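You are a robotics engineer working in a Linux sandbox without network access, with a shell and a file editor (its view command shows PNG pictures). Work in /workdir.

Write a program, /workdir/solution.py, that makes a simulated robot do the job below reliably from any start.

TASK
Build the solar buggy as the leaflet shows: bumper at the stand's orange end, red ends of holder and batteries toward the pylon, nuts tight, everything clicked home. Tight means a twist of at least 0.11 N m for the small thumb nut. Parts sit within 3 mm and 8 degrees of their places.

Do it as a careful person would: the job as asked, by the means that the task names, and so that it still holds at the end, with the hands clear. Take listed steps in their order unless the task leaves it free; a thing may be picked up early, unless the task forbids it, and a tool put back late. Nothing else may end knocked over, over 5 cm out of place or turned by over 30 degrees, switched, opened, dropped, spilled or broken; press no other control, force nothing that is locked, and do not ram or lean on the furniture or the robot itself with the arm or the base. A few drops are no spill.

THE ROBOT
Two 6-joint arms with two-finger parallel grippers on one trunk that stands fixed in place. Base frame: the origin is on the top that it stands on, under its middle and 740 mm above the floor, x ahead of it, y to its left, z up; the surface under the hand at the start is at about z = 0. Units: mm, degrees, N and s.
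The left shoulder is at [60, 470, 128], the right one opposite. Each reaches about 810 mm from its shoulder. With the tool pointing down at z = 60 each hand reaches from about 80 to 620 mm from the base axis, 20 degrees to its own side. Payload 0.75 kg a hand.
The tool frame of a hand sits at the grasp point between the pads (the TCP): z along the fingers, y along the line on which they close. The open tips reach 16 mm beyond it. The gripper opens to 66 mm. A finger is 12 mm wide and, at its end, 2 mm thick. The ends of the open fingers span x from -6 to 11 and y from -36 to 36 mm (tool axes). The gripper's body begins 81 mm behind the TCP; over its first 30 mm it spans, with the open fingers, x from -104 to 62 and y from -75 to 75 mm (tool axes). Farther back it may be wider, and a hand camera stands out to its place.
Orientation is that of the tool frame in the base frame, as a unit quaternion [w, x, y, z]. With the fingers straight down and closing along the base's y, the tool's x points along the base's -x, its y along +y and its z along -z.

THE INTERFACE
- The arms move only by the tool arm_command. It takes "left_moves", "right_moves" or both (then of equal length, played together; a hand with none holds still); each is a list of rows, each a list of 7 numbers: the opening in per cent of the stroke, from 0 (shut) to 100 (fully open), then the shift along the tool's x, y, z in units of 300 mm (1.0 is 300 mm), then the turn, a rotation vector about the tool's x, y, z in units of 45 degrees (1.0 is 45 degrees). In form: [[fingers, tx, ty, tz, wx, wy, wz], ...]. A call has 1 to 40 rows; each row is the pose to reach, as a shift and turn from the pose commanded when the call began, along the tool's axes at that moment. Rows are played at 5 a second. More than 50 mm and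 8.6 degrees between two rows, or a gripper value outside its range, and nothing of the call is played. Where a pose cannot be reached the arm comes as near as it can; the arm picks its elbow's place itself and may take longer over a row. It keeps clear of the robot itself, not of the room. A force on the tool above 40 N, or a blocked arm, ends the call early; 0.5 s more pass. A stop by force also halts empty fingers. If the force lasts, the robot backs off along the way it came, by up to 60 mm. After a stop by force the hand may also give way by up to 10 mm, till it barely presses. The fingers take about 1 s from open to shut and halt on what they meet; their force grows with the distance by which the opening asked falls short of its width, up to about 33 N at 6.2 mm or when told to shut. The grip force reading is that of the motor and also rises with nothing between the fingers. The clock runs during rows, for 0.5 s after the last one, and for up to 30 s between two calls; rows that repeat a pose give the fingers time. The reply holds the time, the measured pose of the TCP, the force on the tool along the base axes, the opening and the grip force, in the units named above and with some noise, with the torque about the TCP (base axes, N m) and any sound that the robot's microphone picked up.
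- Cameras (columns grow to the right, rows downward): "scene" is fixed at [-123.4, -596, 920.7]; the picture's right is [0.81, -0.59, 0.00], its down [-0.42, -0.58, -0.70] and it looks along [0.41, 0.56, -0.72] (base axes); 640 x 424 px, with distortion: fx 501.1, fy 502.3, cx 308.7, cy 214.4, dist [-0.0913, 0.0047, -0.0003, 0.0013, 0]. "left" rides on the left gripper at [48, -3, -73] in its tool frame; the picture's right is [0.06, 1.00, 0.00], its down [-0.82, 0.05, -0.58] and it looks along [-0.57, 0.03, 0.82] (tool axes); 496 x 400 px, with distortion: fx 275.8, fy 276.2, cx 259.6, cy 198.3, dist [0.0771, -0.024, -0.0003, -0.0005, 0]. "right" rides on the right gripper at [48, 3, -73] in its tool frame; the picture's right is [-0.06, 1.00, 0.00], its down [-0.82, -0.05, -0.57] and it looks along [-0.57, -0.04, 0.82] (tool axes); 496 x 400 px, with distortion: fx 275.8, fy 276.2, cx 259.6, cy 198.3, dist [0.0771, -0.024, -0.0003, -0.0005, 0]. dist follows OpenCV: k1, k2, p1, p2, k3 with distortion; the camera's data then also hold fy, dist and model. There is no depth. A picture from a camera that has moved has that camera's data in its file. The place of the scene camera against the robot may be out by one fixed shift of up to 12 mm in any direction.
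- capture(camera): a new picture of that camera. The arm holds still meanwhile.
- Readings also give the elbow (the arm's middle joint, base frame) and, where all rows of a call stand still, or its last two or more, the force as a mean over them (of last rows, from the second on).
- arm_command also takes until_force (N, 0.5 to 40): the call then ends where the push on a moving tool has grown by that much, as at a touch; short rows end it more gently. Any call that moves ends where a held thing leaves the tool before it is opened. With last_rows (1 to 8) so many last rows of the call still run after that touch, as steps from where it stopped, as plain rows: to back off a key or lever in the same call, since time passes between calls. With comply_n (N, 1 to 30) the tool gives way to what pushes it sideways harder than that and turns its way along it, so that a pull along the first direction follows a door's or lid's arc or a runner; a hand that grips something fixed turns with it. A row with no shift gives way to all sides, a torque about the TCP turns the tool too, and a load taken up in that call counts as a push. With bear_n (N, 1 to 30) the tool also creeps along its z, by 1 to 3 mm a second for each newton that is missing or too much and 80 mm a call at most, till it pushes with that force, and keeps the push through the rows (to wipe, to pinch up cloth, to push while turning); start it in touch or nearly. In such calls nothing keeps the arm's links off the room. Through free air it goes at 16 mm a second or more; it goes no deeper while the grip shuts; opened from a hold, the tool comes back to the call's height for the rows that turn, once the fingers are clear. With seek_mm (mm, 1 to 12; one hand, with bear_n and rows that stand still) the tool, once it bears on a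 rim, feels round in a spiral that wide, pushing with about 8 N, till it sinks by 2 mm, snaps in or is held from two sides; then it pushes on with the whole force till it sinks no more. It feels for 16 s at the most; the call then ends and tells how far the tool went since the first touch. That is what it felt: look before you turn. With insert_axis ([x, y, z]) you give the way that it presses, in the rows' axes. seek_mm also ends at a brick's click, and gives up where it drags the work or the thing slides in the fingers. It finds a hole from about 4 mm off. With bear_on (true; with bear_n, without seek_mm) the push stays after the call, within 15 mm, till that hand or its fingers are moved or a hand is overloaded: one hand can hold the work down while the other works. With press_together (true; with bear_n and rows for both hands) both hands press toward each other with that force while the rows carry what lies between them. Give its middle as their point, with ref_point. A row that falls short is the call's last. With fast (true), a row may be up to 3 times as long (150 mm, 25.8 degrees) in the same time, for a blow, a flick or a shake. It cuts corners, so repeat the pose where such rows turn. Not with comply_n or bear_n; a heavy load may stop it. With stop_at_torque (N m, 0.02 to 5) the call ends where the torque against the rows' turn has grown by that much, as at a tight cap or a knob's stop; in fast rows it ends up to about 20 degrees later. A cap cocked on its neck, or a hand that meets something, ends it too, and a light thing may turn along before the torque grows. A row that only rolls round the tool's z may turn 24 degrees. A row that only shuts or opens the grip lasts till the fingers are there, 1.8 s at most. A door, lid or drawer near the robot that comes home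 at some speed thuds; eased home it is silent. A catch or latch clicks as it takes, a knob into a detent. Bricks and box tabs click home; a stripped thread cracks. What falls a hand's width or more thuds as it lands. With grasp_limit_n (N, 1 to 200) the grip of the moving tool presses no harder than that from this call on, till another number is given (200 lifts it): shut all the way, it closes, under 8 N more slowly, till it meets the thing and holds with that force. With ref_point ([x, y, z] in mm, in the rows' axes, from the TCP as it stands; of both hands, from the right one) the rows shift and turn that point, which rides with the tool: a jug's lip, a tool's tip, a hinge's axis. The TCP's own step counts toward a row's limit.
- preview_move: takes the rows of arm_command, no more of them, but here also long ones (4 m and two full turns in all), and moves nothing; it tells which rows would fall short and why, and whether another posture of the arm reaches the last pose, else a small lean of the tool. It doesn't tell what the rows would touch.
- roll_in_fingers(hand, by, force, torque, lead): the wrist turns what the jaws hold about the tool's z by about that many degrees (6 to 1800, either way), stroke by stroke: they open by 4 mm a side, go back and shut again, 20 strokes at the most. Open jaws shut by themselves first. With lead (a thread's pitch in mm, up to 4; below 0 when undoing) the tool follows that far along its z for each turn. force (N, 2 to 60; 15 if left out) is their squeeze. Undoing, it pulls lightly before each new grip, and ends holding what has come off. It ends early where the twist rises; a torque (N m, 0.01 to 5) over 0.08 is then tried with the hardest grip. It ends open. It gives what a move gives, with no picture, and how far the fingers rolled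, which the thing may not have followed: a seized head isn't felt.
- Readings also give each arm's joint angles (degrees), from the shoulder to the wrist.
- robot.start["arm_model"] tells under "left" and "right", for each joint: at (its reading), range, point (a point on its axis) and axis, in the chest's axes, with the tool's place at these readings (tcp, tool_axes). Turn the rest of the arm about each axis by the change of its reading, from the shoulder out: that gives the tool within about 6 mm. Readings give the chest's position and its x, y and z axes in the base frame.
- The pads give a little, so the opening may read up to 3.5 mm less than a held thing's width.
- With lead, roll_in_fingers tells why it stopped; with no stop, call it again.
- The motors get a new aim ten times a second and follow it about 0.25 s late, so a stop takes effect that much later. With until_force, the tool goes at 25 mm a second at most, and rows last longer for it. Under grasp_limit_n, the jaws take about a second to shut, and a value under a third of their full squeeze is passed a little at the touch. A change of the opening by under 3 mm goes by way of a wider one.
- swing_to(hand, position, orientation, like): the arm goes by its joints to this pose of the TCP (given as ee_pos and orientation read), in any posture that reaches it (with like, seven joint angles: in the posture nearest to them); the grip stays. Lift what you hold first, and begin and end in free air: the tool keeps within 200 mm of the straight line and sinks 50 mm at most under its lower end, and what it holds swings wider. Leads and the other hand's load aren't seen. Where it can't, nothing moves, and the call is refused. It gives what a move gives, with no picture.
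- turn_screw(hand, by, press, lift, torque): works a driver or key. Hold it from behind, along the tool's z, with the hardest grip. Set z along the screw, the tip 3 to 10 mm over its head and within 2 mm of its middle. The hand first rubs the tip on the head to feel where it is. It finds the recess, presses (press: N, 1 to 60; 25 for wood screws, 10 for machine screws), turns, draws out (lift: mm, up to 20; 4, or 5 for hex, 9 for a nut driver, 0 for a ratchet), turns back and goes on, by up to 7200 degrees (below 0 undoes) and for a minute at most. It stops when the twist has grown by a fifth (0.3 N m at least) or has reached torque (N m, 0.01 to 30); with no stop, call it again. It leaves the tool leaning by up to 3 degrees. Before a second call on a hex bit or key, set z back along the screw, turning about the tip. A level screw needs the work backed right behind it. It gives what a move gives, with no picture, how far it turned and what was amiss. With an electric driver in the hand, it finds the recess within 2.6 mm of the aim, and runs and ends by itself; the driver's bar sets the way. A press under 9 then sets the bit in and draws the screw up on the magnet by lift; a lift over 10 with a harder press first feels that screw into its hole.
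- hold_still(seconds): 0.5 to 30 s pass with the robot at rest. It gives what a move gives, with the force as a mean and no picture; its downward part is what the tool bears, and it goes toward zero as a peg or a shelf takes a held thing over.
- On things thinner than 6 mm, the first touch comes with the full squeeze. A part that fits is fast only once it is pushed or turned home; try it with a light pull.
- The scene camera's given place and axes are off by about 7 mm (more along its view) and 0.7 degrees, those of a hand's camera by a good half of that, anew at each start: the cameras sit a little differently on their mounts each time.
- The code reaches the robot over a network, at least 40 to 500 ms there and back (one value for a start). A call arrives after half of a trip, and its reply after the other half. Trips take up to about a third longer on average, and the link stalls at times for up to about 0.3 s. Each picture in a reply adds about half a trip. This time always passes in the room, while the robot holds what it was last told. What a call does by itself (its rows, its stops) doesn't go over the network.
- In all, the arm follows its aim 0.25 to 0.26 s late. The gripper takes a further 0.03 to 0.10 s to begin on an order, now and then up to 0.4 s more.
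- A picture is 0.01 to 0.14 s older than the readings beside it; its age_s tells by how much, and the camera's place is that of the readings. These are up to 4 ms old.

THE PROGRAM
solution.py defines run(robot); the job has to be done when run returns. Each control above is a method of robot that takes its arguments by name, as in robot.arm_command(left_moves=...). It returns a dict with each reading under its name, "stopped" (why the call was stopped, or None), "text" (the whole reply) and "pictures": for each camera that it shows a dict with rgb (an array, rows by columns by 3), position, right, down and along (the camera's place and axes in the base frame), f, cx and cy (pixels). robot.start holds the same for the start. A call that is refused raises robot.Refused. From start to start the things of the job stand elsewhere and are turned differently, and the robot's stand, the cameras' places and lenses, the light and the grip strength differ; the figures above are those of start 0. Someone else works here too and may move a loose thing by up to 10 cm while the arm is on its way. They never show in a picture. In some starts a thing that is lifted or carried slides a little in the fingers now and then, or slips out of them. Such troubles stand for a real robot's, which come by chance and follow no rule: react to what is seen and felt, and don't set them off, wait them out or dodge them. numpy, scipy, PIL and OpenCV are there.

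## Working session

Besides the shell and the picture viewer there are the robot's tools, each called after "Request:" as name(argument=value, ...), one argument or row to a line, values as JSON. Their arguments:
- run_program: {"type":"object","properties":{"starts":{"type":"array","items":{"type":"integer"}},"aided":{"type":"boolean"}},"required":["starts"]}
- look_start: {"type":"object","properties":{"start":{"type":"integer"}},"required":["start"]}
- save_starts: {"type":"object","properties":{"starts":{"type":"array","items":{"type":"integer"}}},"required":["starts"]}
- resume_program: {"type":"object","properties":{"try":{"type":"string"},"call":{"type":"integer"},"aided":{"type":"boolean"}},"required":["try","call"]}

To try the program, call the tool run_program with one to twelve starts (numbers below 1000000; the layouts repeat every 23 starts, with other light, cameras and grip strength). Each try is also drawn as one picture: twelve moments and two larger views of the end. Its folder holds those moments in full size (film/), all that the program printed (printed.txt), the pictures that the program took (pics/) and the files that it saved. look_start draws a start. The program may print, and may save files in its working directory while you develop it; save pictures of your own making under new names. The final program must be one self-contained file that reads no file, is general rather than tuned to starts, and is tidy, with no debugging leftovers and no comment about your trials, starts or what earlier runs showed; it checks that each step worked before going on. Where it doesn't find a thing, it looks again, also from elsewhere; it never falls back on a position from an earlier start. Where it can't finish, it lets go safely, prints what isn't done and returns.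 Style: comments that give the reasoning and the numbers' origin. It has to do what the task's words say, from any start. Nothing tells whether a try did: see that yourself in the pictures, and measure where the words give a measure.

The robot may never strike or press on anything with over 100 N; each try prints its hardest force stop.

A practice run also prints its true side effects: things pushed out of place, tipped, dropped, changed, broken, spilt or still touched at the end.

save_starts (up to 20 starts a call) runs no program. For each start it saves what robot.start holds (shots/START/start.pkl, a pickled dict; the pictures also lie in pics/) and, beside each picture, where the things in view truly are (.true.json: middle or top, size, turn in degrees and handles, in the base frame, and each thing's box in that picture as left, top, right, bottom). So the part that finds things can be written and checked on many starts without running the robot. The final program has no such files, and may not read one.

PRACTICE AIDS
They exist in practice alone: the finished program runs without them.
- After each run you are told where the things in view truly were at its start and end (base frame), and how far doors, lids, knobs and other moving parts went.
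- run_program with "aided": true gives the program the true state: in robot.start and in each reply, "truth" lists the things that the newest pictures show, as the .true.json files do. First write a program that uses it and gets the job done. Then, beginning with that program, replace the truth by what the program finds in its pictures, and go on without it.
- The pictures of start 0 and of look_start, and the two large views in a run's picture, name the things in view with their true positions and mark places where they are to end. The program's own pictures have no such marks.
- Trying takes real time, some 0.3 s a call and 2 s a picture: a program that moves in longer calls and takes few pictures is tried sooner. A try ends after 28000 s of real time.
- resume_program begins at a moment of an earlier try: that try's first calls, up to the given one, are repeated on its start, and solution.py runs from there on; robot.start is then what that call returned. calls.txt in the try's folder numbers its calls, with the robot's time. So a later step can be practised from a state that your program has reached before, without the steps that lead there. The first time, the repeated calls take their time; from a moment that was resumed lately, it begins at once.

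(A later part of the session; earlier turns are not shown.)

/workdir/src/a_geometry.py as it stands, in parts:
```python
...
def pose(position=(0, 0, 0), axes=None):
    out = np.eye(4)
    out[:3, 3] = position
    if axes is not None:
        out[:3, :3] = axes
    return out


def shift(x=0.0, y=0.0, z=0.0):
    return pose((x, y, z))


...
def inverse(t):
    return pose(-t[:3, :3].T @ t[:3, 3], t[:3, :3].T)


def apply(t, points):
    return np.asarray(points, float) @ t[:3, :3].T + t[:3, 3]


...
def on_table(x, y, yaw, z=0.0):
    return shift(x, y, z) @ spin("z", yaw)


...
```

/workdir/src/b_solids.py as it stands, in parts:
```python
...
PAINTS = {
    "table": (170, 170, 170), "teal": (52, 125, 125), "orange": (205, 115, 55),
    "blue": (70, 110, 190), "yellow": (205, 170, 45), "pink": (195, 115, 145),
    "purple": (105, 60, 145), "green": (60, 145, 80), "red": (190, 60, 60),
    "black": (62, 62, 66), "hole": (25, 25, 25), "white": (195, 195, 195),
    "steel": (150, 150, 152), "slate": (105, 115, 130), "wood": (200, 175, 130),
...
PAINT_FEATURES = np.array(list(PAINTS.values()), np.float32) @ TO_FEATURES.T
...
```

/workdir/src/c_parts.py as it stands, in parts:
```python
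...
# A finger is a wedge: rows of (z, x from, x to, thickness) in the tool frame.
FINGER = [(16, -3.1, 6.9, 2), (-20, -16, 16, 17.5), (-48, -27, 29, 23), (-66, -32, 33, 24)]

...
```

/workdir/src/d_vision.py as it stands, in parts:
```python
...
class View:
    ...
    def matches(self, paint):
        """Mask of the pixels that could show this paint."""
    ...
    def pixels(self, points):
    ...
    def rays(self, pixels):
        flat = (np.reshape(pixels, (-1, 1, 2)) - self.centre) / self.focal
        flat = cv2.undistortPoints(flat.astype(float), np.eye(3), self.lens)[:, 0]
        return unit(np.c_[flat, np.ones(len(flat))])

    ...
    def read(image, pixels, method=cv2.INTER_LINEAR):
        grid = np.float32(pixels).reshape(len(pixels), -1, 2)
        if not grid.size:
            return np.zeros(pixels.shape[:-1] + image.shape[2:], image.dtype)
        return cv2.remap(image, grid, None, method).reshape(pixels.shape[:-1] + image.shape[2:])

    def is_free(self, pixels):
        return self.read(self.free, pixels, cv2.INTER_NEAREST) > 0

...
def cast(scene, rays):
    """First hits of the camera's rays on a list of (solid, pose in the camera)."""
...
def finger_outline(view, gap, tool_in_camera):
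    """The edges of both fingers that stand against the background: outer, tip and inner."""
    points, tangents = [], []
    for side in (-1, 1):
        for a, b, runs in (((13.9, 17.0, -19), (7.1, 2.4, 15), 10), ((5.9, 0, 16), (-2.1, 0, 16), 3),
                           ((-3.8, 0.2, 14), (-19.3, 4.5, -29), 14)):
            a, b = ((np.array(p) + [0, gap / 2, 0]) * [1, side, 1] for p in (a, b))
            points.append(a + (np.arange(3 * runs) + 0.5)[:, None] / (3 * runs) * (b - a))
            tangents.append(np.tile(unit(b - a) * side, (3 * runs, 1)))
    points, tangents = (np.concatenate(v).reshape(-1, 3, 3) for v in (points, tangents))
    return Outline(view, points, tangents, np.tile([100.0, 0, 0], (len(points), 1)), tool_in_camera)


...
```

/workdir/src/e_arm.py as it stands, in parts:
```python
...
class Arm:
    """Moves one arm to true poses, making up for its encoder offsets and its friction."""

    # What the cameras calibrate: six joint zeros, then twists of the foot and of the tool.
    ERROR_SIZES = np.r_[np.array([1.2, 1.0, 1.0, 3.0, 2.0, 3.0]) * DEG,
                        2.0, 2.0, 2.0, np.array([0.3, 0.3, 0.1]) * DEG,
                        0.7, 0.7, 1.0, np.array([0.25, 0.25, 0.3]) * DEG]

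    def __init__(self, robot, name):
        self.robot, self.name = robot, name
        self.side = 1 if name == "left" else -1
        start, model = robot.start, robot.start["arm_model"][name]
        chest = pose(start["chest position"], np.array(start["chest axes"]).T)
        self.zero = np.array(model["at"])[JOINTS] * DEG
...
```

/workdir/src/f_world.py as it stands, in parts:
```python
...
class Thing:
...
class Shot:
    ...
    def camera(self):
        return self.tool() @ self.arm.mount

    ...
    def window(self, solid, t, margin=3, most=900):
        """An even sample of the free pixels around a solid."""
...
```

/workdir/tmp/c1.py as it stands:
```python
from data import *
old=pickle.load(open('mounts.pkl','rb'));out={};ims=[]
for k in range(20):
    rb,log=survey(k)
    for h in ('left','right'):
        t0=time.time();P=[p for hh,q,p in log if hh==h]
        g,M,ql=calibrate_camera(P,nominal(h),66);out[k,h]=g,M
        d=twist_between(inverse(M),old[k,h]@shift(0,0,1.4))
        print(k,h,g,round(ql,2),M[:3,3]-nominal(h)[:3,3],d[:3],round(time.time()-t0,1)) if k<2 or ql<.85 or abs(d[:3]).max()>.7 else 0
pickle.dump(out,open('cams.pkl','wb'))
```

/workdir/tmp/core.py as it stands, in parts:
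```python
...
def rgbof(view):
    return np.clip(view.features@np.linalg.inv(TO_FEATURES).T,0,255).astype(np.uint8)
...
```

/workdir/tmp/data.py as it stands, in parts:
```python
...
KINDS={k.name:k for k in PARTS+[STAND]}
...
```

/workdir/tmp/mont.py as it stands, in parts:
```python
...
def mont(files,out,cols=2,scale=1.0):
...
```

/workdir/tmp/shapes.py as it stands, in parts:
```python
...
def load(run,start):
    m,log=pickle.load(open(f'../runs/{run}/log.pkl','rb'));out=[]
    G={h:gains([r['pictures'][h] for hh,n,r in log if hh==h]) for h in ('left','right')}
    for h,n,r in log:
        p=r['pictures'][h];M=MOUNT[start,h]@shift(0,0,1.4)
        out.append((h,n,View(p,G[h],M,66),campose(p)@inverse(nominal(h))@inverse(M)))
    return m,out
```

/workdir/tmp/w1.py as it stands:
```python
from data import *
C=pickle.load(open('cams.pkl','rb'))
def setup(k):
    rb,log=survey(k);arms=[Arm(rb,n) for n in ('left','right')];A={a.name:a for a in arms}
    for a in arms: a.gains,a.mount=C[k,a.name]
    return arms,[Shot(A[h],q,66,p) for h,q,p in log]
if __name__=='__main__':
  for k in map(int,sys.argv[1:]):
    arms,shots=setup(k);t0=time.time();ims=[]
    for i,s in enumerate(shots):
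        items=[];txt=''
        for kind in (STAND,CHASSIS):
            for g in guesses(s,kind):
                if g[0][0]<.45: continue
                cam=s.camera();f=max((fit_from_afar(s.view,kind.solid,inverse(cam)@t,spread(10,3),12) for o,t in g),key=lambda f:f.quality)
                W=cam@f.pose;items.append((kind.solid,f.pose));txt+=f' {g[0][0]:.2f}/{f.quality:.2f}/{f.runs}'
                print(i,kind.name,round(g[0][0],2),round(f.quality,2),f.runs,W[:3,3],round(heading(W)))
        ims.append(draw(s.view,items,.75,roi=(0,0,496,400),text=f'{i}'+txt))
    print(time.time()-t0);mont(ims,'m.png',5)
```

```bash
cd /workdir && python3 - <<'E'
s=open('/workdir/src/d_vision.py').read()
s=s.replace('''(((13.9, 17.0, -19), (7.1, 2.4, 15), 10), ((5.9, 0, 16), (-2.1, 0, 16), 3),
                           ((-3.8, 0.2, 14), (-19.3, 4.5, -29), 14)):''','''(((15.6, 17.0, -19), (8.8, 2.4, 15), 10), ((7.6, 0, 16), (-0.4, 0, 16), 3),
                           ((-2.1, 0.2, 14), (-17.6, 4.5, -29), 14)):''')
open('/workdir/src/d_vision.py','w').write(s)
s=open('/workdir/src/c_parts.py').read()
s=s.replace("[(16, -3.1, 6.9, 2), (-20, -16, 16, 17.5), (-48, -27, 29, 23), (-66, -32, 33, 24)]","[(16, -1.4, 8.6, 2), (-20, -14.4, 16, 17.5), (-48, -25.3, 30.7, 23), (-66, -30.3, 34.7, 24)]")
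open('/workdir/src/c_parts.py','w').write(s)
s=open('/workdir/src/e_arm.py').read()
s=s.replace("2.0, 2.0, 2.0, np.array","0.7, 0.7, 1.5, np.array")
open('/workdir/src/e_arm.py','w').write(s)
E
cd tmp; python3 c1.py >/dev/null; python3 w2.py | awk 'NR%4==0 || NR>20'; cat >> w1.py <<'E'
def restore(k):
    arms,shots=setup(k);E,TW,TH,SG=pickle.load(open('cal.pkl','rb'))[k]
    for a,e in zip(arms,E):a.errors=e
    for s,t in zip(shots,TW):s.twist=t
    return arms,shots,[Thing(KINDS[n],p) for n,p in TH],SG
E
cat > w3.py <<'E'
from w1 import *
import collections
D=collections.defaultdict(list);names=list(PAINTS)
for k in range(20):
    arms,shots,things,SG=restore(k)
    for s,sg in zip(shots,SG):
        s.view.matches('teal');hue,viv,li=s.view._colours
        for i,t,ql,runs in sg:
            if ql<.6: continue
            kind=things[i].kind;u,v=s.window(kind.solid,t,0,1500)
            R=[cast([(kind.solid,t)],s.view.rays(np.c_[u,v]+d)) for d in ((0,0),(1,1),(-1,1),(1,-1),(-1,-1))]
            ok=np.all([np.isfinite(r[0])&(r[1]==R[0][1]) for r in R],0)
            for p in np.unique(R[0][1][ok]):
                m=ok&(R[0][1]==p)
                if m.sum()<5: continue
                f=PAINT_FEATURES[p];h0=np.degrees(np.arctan2(f[2],f[1]));h=(hue[v[m],u[m]]-h0+180)%360-180+h0%360
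                D[kind.name,names[p]].append(np.r_[np.percentile(h,[25,50,75]),np.percentile(viv[v[m],u[m]],[25,50,75])*100,np.percentile(li[v[m],u[m]],[25,50,75]),np.median(rgbof(s.view)[v[m],u[m]],0)])
for key in sorted(D,key=lambda x:x[::-1]):
    a=np.array(D[key]);print(f'{key[1]:7s}{key[0]:8s}{len(a):4d}',*[f'{n} {np.percentile(a[:,j],3):4.0f} {np.median(a[:,j+1]):4.0f} {np.percentile(a[:,j+2],97):4.0f} |' for n,j in (('hue',0),('viv',3),('li',6))],np.median(a[:,9:],0).astype(int))
E
python3 w3.py
```

```text
3 stand [338. -65.] -90 ch [ 3.2  -3.27] err mean [ 3.55 -4.18] sd [1.36 0.93] tw [0.7  0.64 0.55] [0.15 0.13 0.05] 119 4
7 stand [335.  43.] -90 ch [-1.97  2.94] err mean [-0.14  3.16] sd [1.35 1.11] tw [0.38 0.45 0.38] [0.11 0.09 0.1 ] 122 4
11 stand [339. -12.] -90 ch [ 3.45 -0.87] err mean [ 3.89 -1.76] sd [0.93 0.69] tw [0.38 0.59 0.48] [0.11 0.11 0.08] 131 4
15 stand [335. -59.] -89 ch [-1.91  4.63] err mean [-1.05  1.11] sd [2.89 1.53] tw [0.62 0.69 0.79] [0.16 0.16 0.33] 125 4
19 stand [345.  40.] -90 ch [9.54 0.3 ] err mean [10.1 -0.1] sd [0.82 0.67] tw [0.33 0.5  0.44] [0.11 0.13 0.1 ] 128 5
[-0.04  0.21 -0.38  0.01 -0.35 -0.14  0.    0.    0.48  0.1   0.1  -0.    0.04  0.32 -0.09  0.06 -0.09 -0.  ]
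[0.68 0.3  0.39 1.89 1.33 2.82 0.02 0.54 0.33 0.17 0.2  0.   0.27 0.27 0.13 0.12 0.08 0.03]
black  axle     294 hue  226  307  432 | viv    1    2   13 | li   19   39   51 | [38 37 37]
black  holder   137 hue  239  257  285 | viv    2    4    7 | li   31   54   83 | [51 52 55]
black  motor    103 hue  173  247  367 | viv    1    3   10 | li   15   34   60 | [30 31 32]
black  panel    107 hue  239  256  275 | viv    3    5    8 | li   38   50   63 | [47 48 51]
black  switch   125 hue  137  349  416 | viv    1    3   17 | li   22   40   93 | [37 36 37]
blue   keeper   261 hue  251  253  257 | viv   34   71   83 | li   56  106  157 | [ 53  90 175]
brass  motor     28 hue   66   71   75 | viv   11   17   26 | li   66  113  163 | [124 111  92]
cell   panel    103 hue  248  251  254 | viv   18   28   48 | li   44   61   84 | [47 57 79]
green  battery  247 hue  147  157  162 | viv   16   28   58 | li   57  112  157 | [ 87 138  93]
grey   stand    187 hue  265  405  423 | viv    1    3   12 | li   58   94  152 | [92 91 90]
hole   bumper    22 hue  396  406  411 | viv   77  104  119 | li    9   29   53 | [56 18  0]
hole   holder     7 hue  193  268  371 | viv    2    3   10 | li    7   15   22 | [12 13 13]
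hole   keeper     1 hue  262  263  265 | viv  100  100  104 | li   14   17   19 | [ 0  1 31]
hole   motor      2 hue  242  244  245 | viv   14   14   15 | li   81   94  104 | [77 86 97]
hole   nut      101 hue  396  408  412 | viv   42   99  125 | li   13   30   56 | [50 21  0]
hole   panel      3 hue  223  276  449 | viv    1    2    6 | li   19   24   47 | [23 23 20]
hole   spacer   105 hue  366  370  378 | viv   39   52   78 | li   18   38   65 | [51 16 28]
orange bumper   121 hue   48   51   54 | viv   49   82   94 | li   61  125  164 | [213 113  46]
orange chassis  138 hue   48   52   57 | viv   34   79   94 | li   68  112  135 | [188 100  42]
orange nut      234 hue   47   51   54 | viv   51   77   92 | li   51  121  157 | [202 110  50]
orange stand    208 hue   47   51   55 | viv   59   85   98 | li   62  115  142 | [195 102  43]
pink   spacer   222 hue    7   10   19 | viv   24   32   37 | li   59  103  179 | [131  78  95]
red    battery  240 hue   31   33   90 | viv    6   80  107 | li   65   92  131 | [163  57  50]
red    holder   106 hue   29   31   33 | viv   24   75  105 | li   40   65  120 | [115  40  39]
red    switch   125 hue   30   31   32 | viv   55   88  109 | li   70   97  131 | [182  57  53]
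slate  motor    114 hue  237  245  257 | viv    6   12   14 | li   52  101  163 | [ 92 100 112]
steel  axle      51 hue  370  421  434 | viv    2    4   30 | li   81  137  177 | [145 139 133]
steel  chassis   19 hue  151  208  434 | viv    1    4   17 | li   89  126  192 | [126 122 120]
steel  stand    169 hue  247  258  399 | viv    2    8   18 | li   57  122  239 | [118 119 129]
teal   chassis  206 hue  213  214  216 | viv   35   56   69 | li   49   85  119 | [ 37 104 111]
white  holder     2 hue  364  382  396 | viv    1    1    2 | li  134  154  173 | [167 163 164]
white  pylon     37 hue  381  408  431 | viv    1    1    9 | li  102  163  223 | [164 162 162]
wood   stand    253 hue   62   64   67 | viv   22   31   34 | li  103  163  188 | [199 166 121]
yellow axle     285 hue   72   75   81 | viv   53   73   89 | li   48  100  170 | [151 119  32]
```

```bash
cd /workdir/tmp; cat > w4.py <<'E'
from w1 import *
PY={0:(316,-227,-57),1:(421,-151,76),5:(282,-171,61),7:(367,-137,38),8:(267,-350,170),10:(348,-153,7),11:(389,-120,-136),13:(232,-231,29),16:(332,-258,147),17:(382,-168,81)}
if __name__=='__main__':
  ims=[]
  for k,(x,y,yaw) in PY.items():
    arms,shots,things,SG=restore(k);c=[]
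    for s in shots:
        t=inverse(s.camera())@on_table(x,y,yaw);px=s.view.pixels(apply(t,[[0,0,0],[0,0,64]]))
        if s.view.is_free(px).all(): c.append((np.linalg.norm(t[:3,3]),s,px.mean(0)))
    c.sort(key=lambda a:a[0])
    for i in range(6):
        if i>=len(c): ims.append(np.zeros((180,180,3),np.uint8));continue
        d,s,p=c[i];ims.append(cv2.resize(cv2.getRectSubPix(rgbof(s.view)[::,:,::-1].copy(),(110,110),tuple(p))[::-1,::-1],(180,180),interpolation=cv2.INTER_CUBIC))
  mont([ims[6*k+i] for i in range(6) for k in range(10)],'m.png',10)
E
python3 w4.py
```

```text
(no output)
```

View /workdir/tmp/m.png

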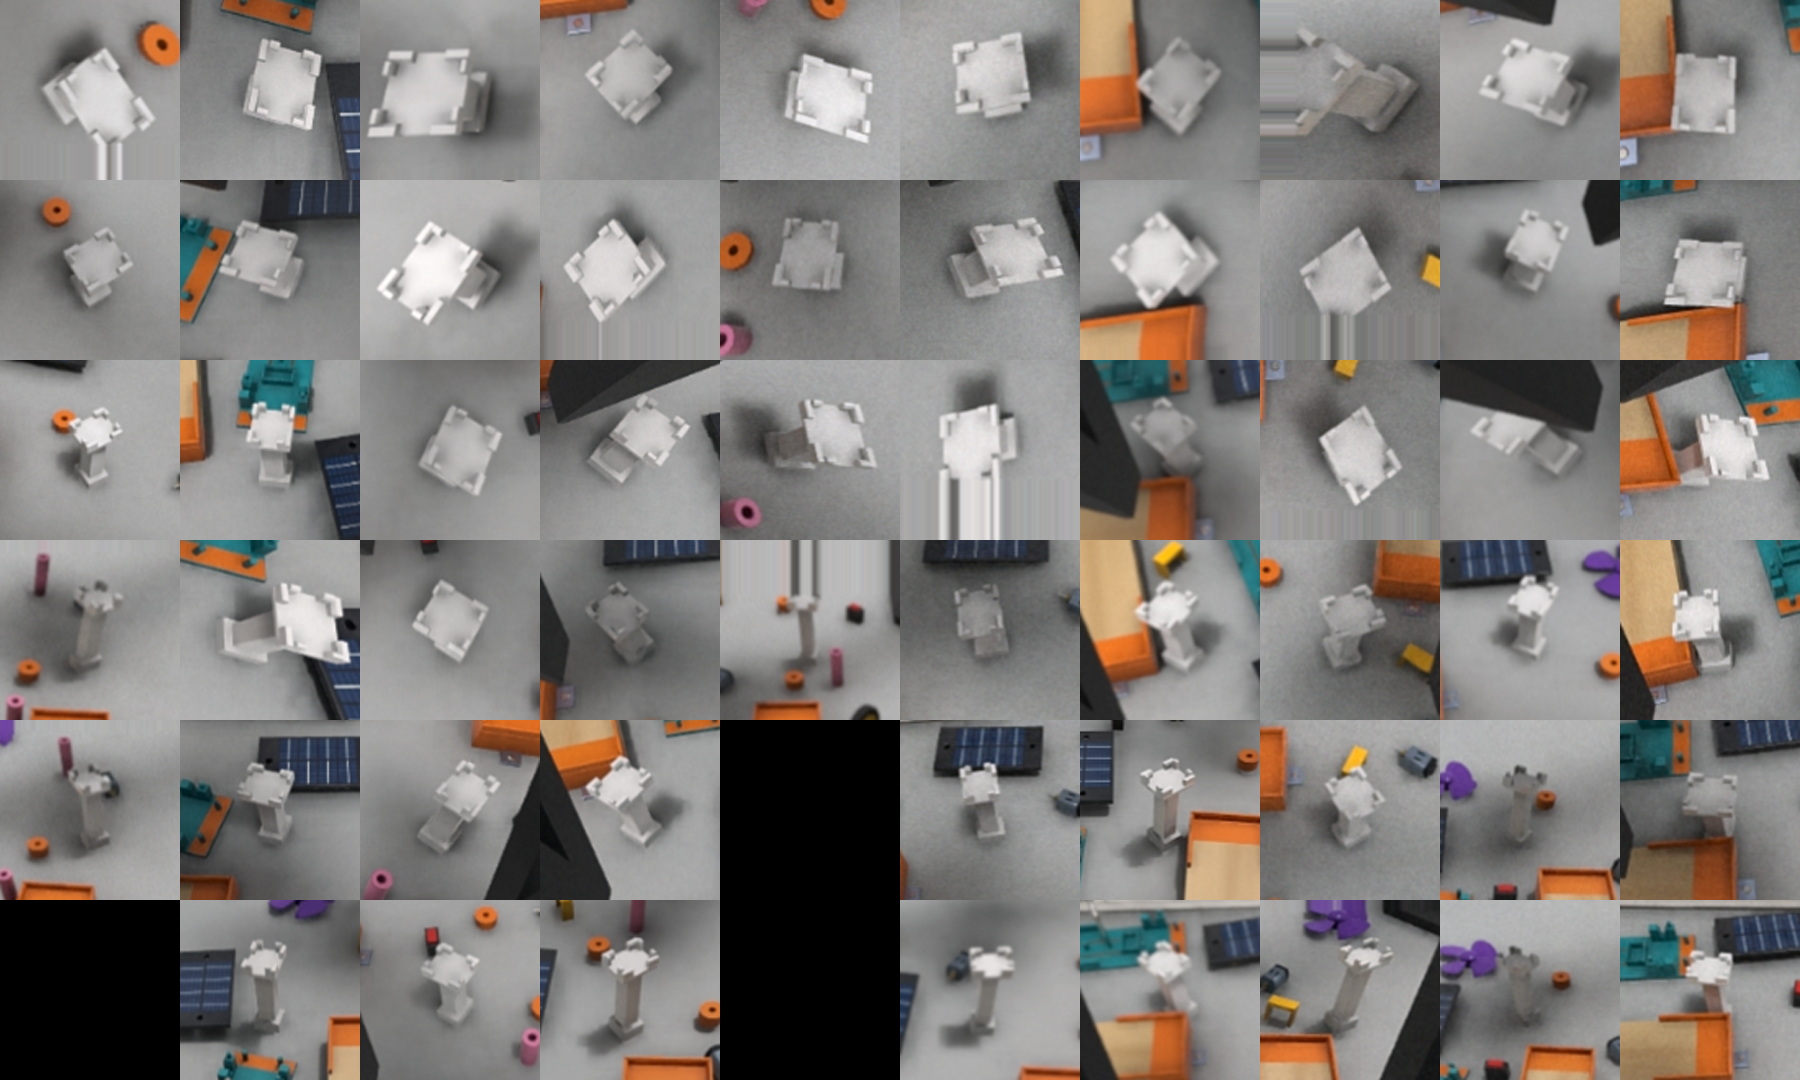

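```bash
cd /workdir/tmp; cat > w5.py <<'E'
from w1 import *
arms,shots,things,SG=restore(4)
mont([cv2.resize(rgbof(shots[i].view)[::-1,::-1,::-1].copy(),None,fx=1.25,fy=1.25,interpolation=cv2.INTER_CUBIC) for i in (0,2,3,4,5,15)],'m.png',3)
E
python3 w5.py
```

```text
(no output)
```

View /workdir/tmp/m.png

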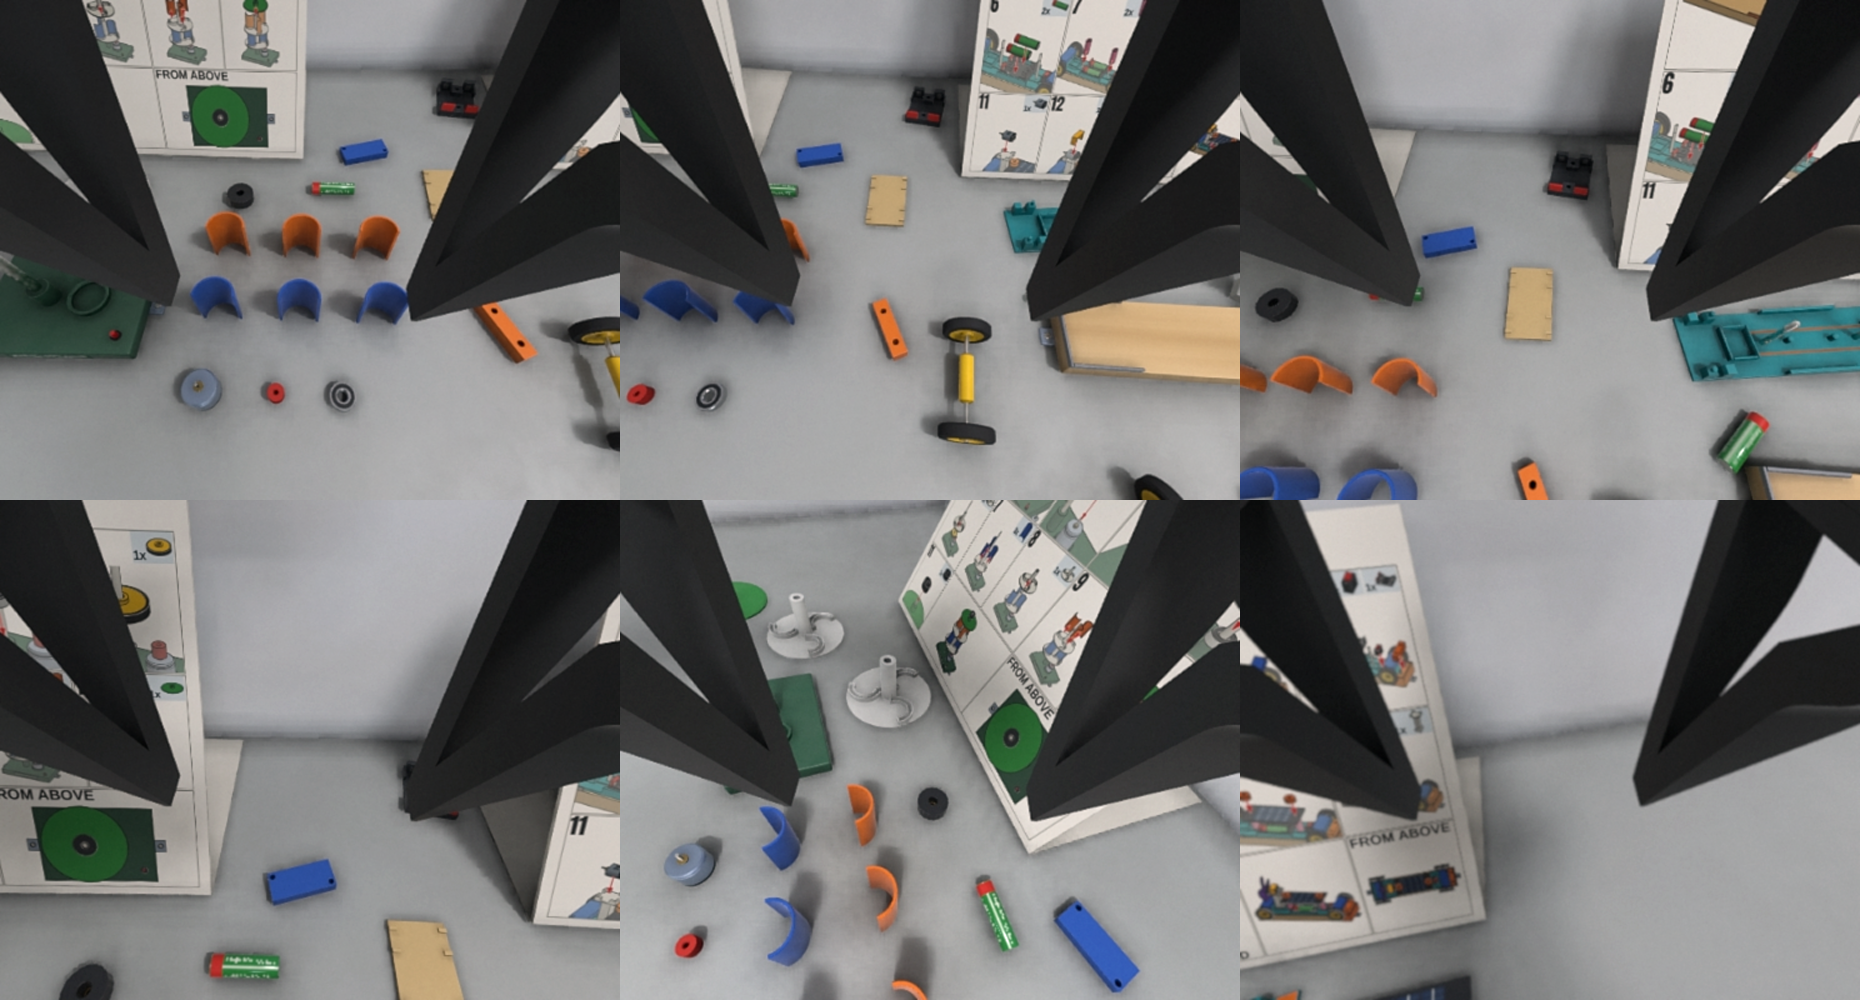

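```bash
cd /workdir/tmp; cat > w6.py <<'E'
from w1 import *
def ortho(shots,T,xs,ys):
    X,Y=np.meshgrid(xs,ys,indexing='ij');P=apply(T,np.stack([X,Y,0*X],-1));acc=np.zeros(X.shape+(3,));W=np.zeros(X.shape)+1e-9
    for s in shots:
        c=s.camera();pc=apply(inverse(c),P);px=s.view.pixels(pc);ok=s.view.is_free(px)&(pc[...,2]>30)&(np.abs(pc[...,:2]).max(-1)<1.1*pc[...,2])
        d=c[:3,3]-P;n=np.linalg.norm(d,axis=-1);w=ok*(np.abs(d@T[:3,2])/n**3*1e5)**6
        acc+=w[...,None]*s.view.read(rgbof(s.view),px);W+=w
    return (acc/W[...,None]).astype(np.uint8)[:,:,::-1].copy()
if __name__=='__main__':
  ims=[]
  for k in map(int,sys.argv[1:]):
    arms,shots,things,SG=restore(k);x,y=things[0].pose[:2,3]
    im=ortho(shots,shift(x,y),np.arange(420,-330,-2.),np.arange(700,-520,-2.));cv2.putText(im,f'{k}',(5,20),0,.7,(0,0,255),2)
    for g in range(-300,401,100): im[(420-g)//2,::8]=0
    for g in range(-500,701,100): im[::8,(700-g)//2]=0
    ims.append(im)
  mont(ims,'m.png',3)
E
python3 w6.py 0 1 2 3 4 6 7 8 10 13 17 18
```

```text
(no output)
```

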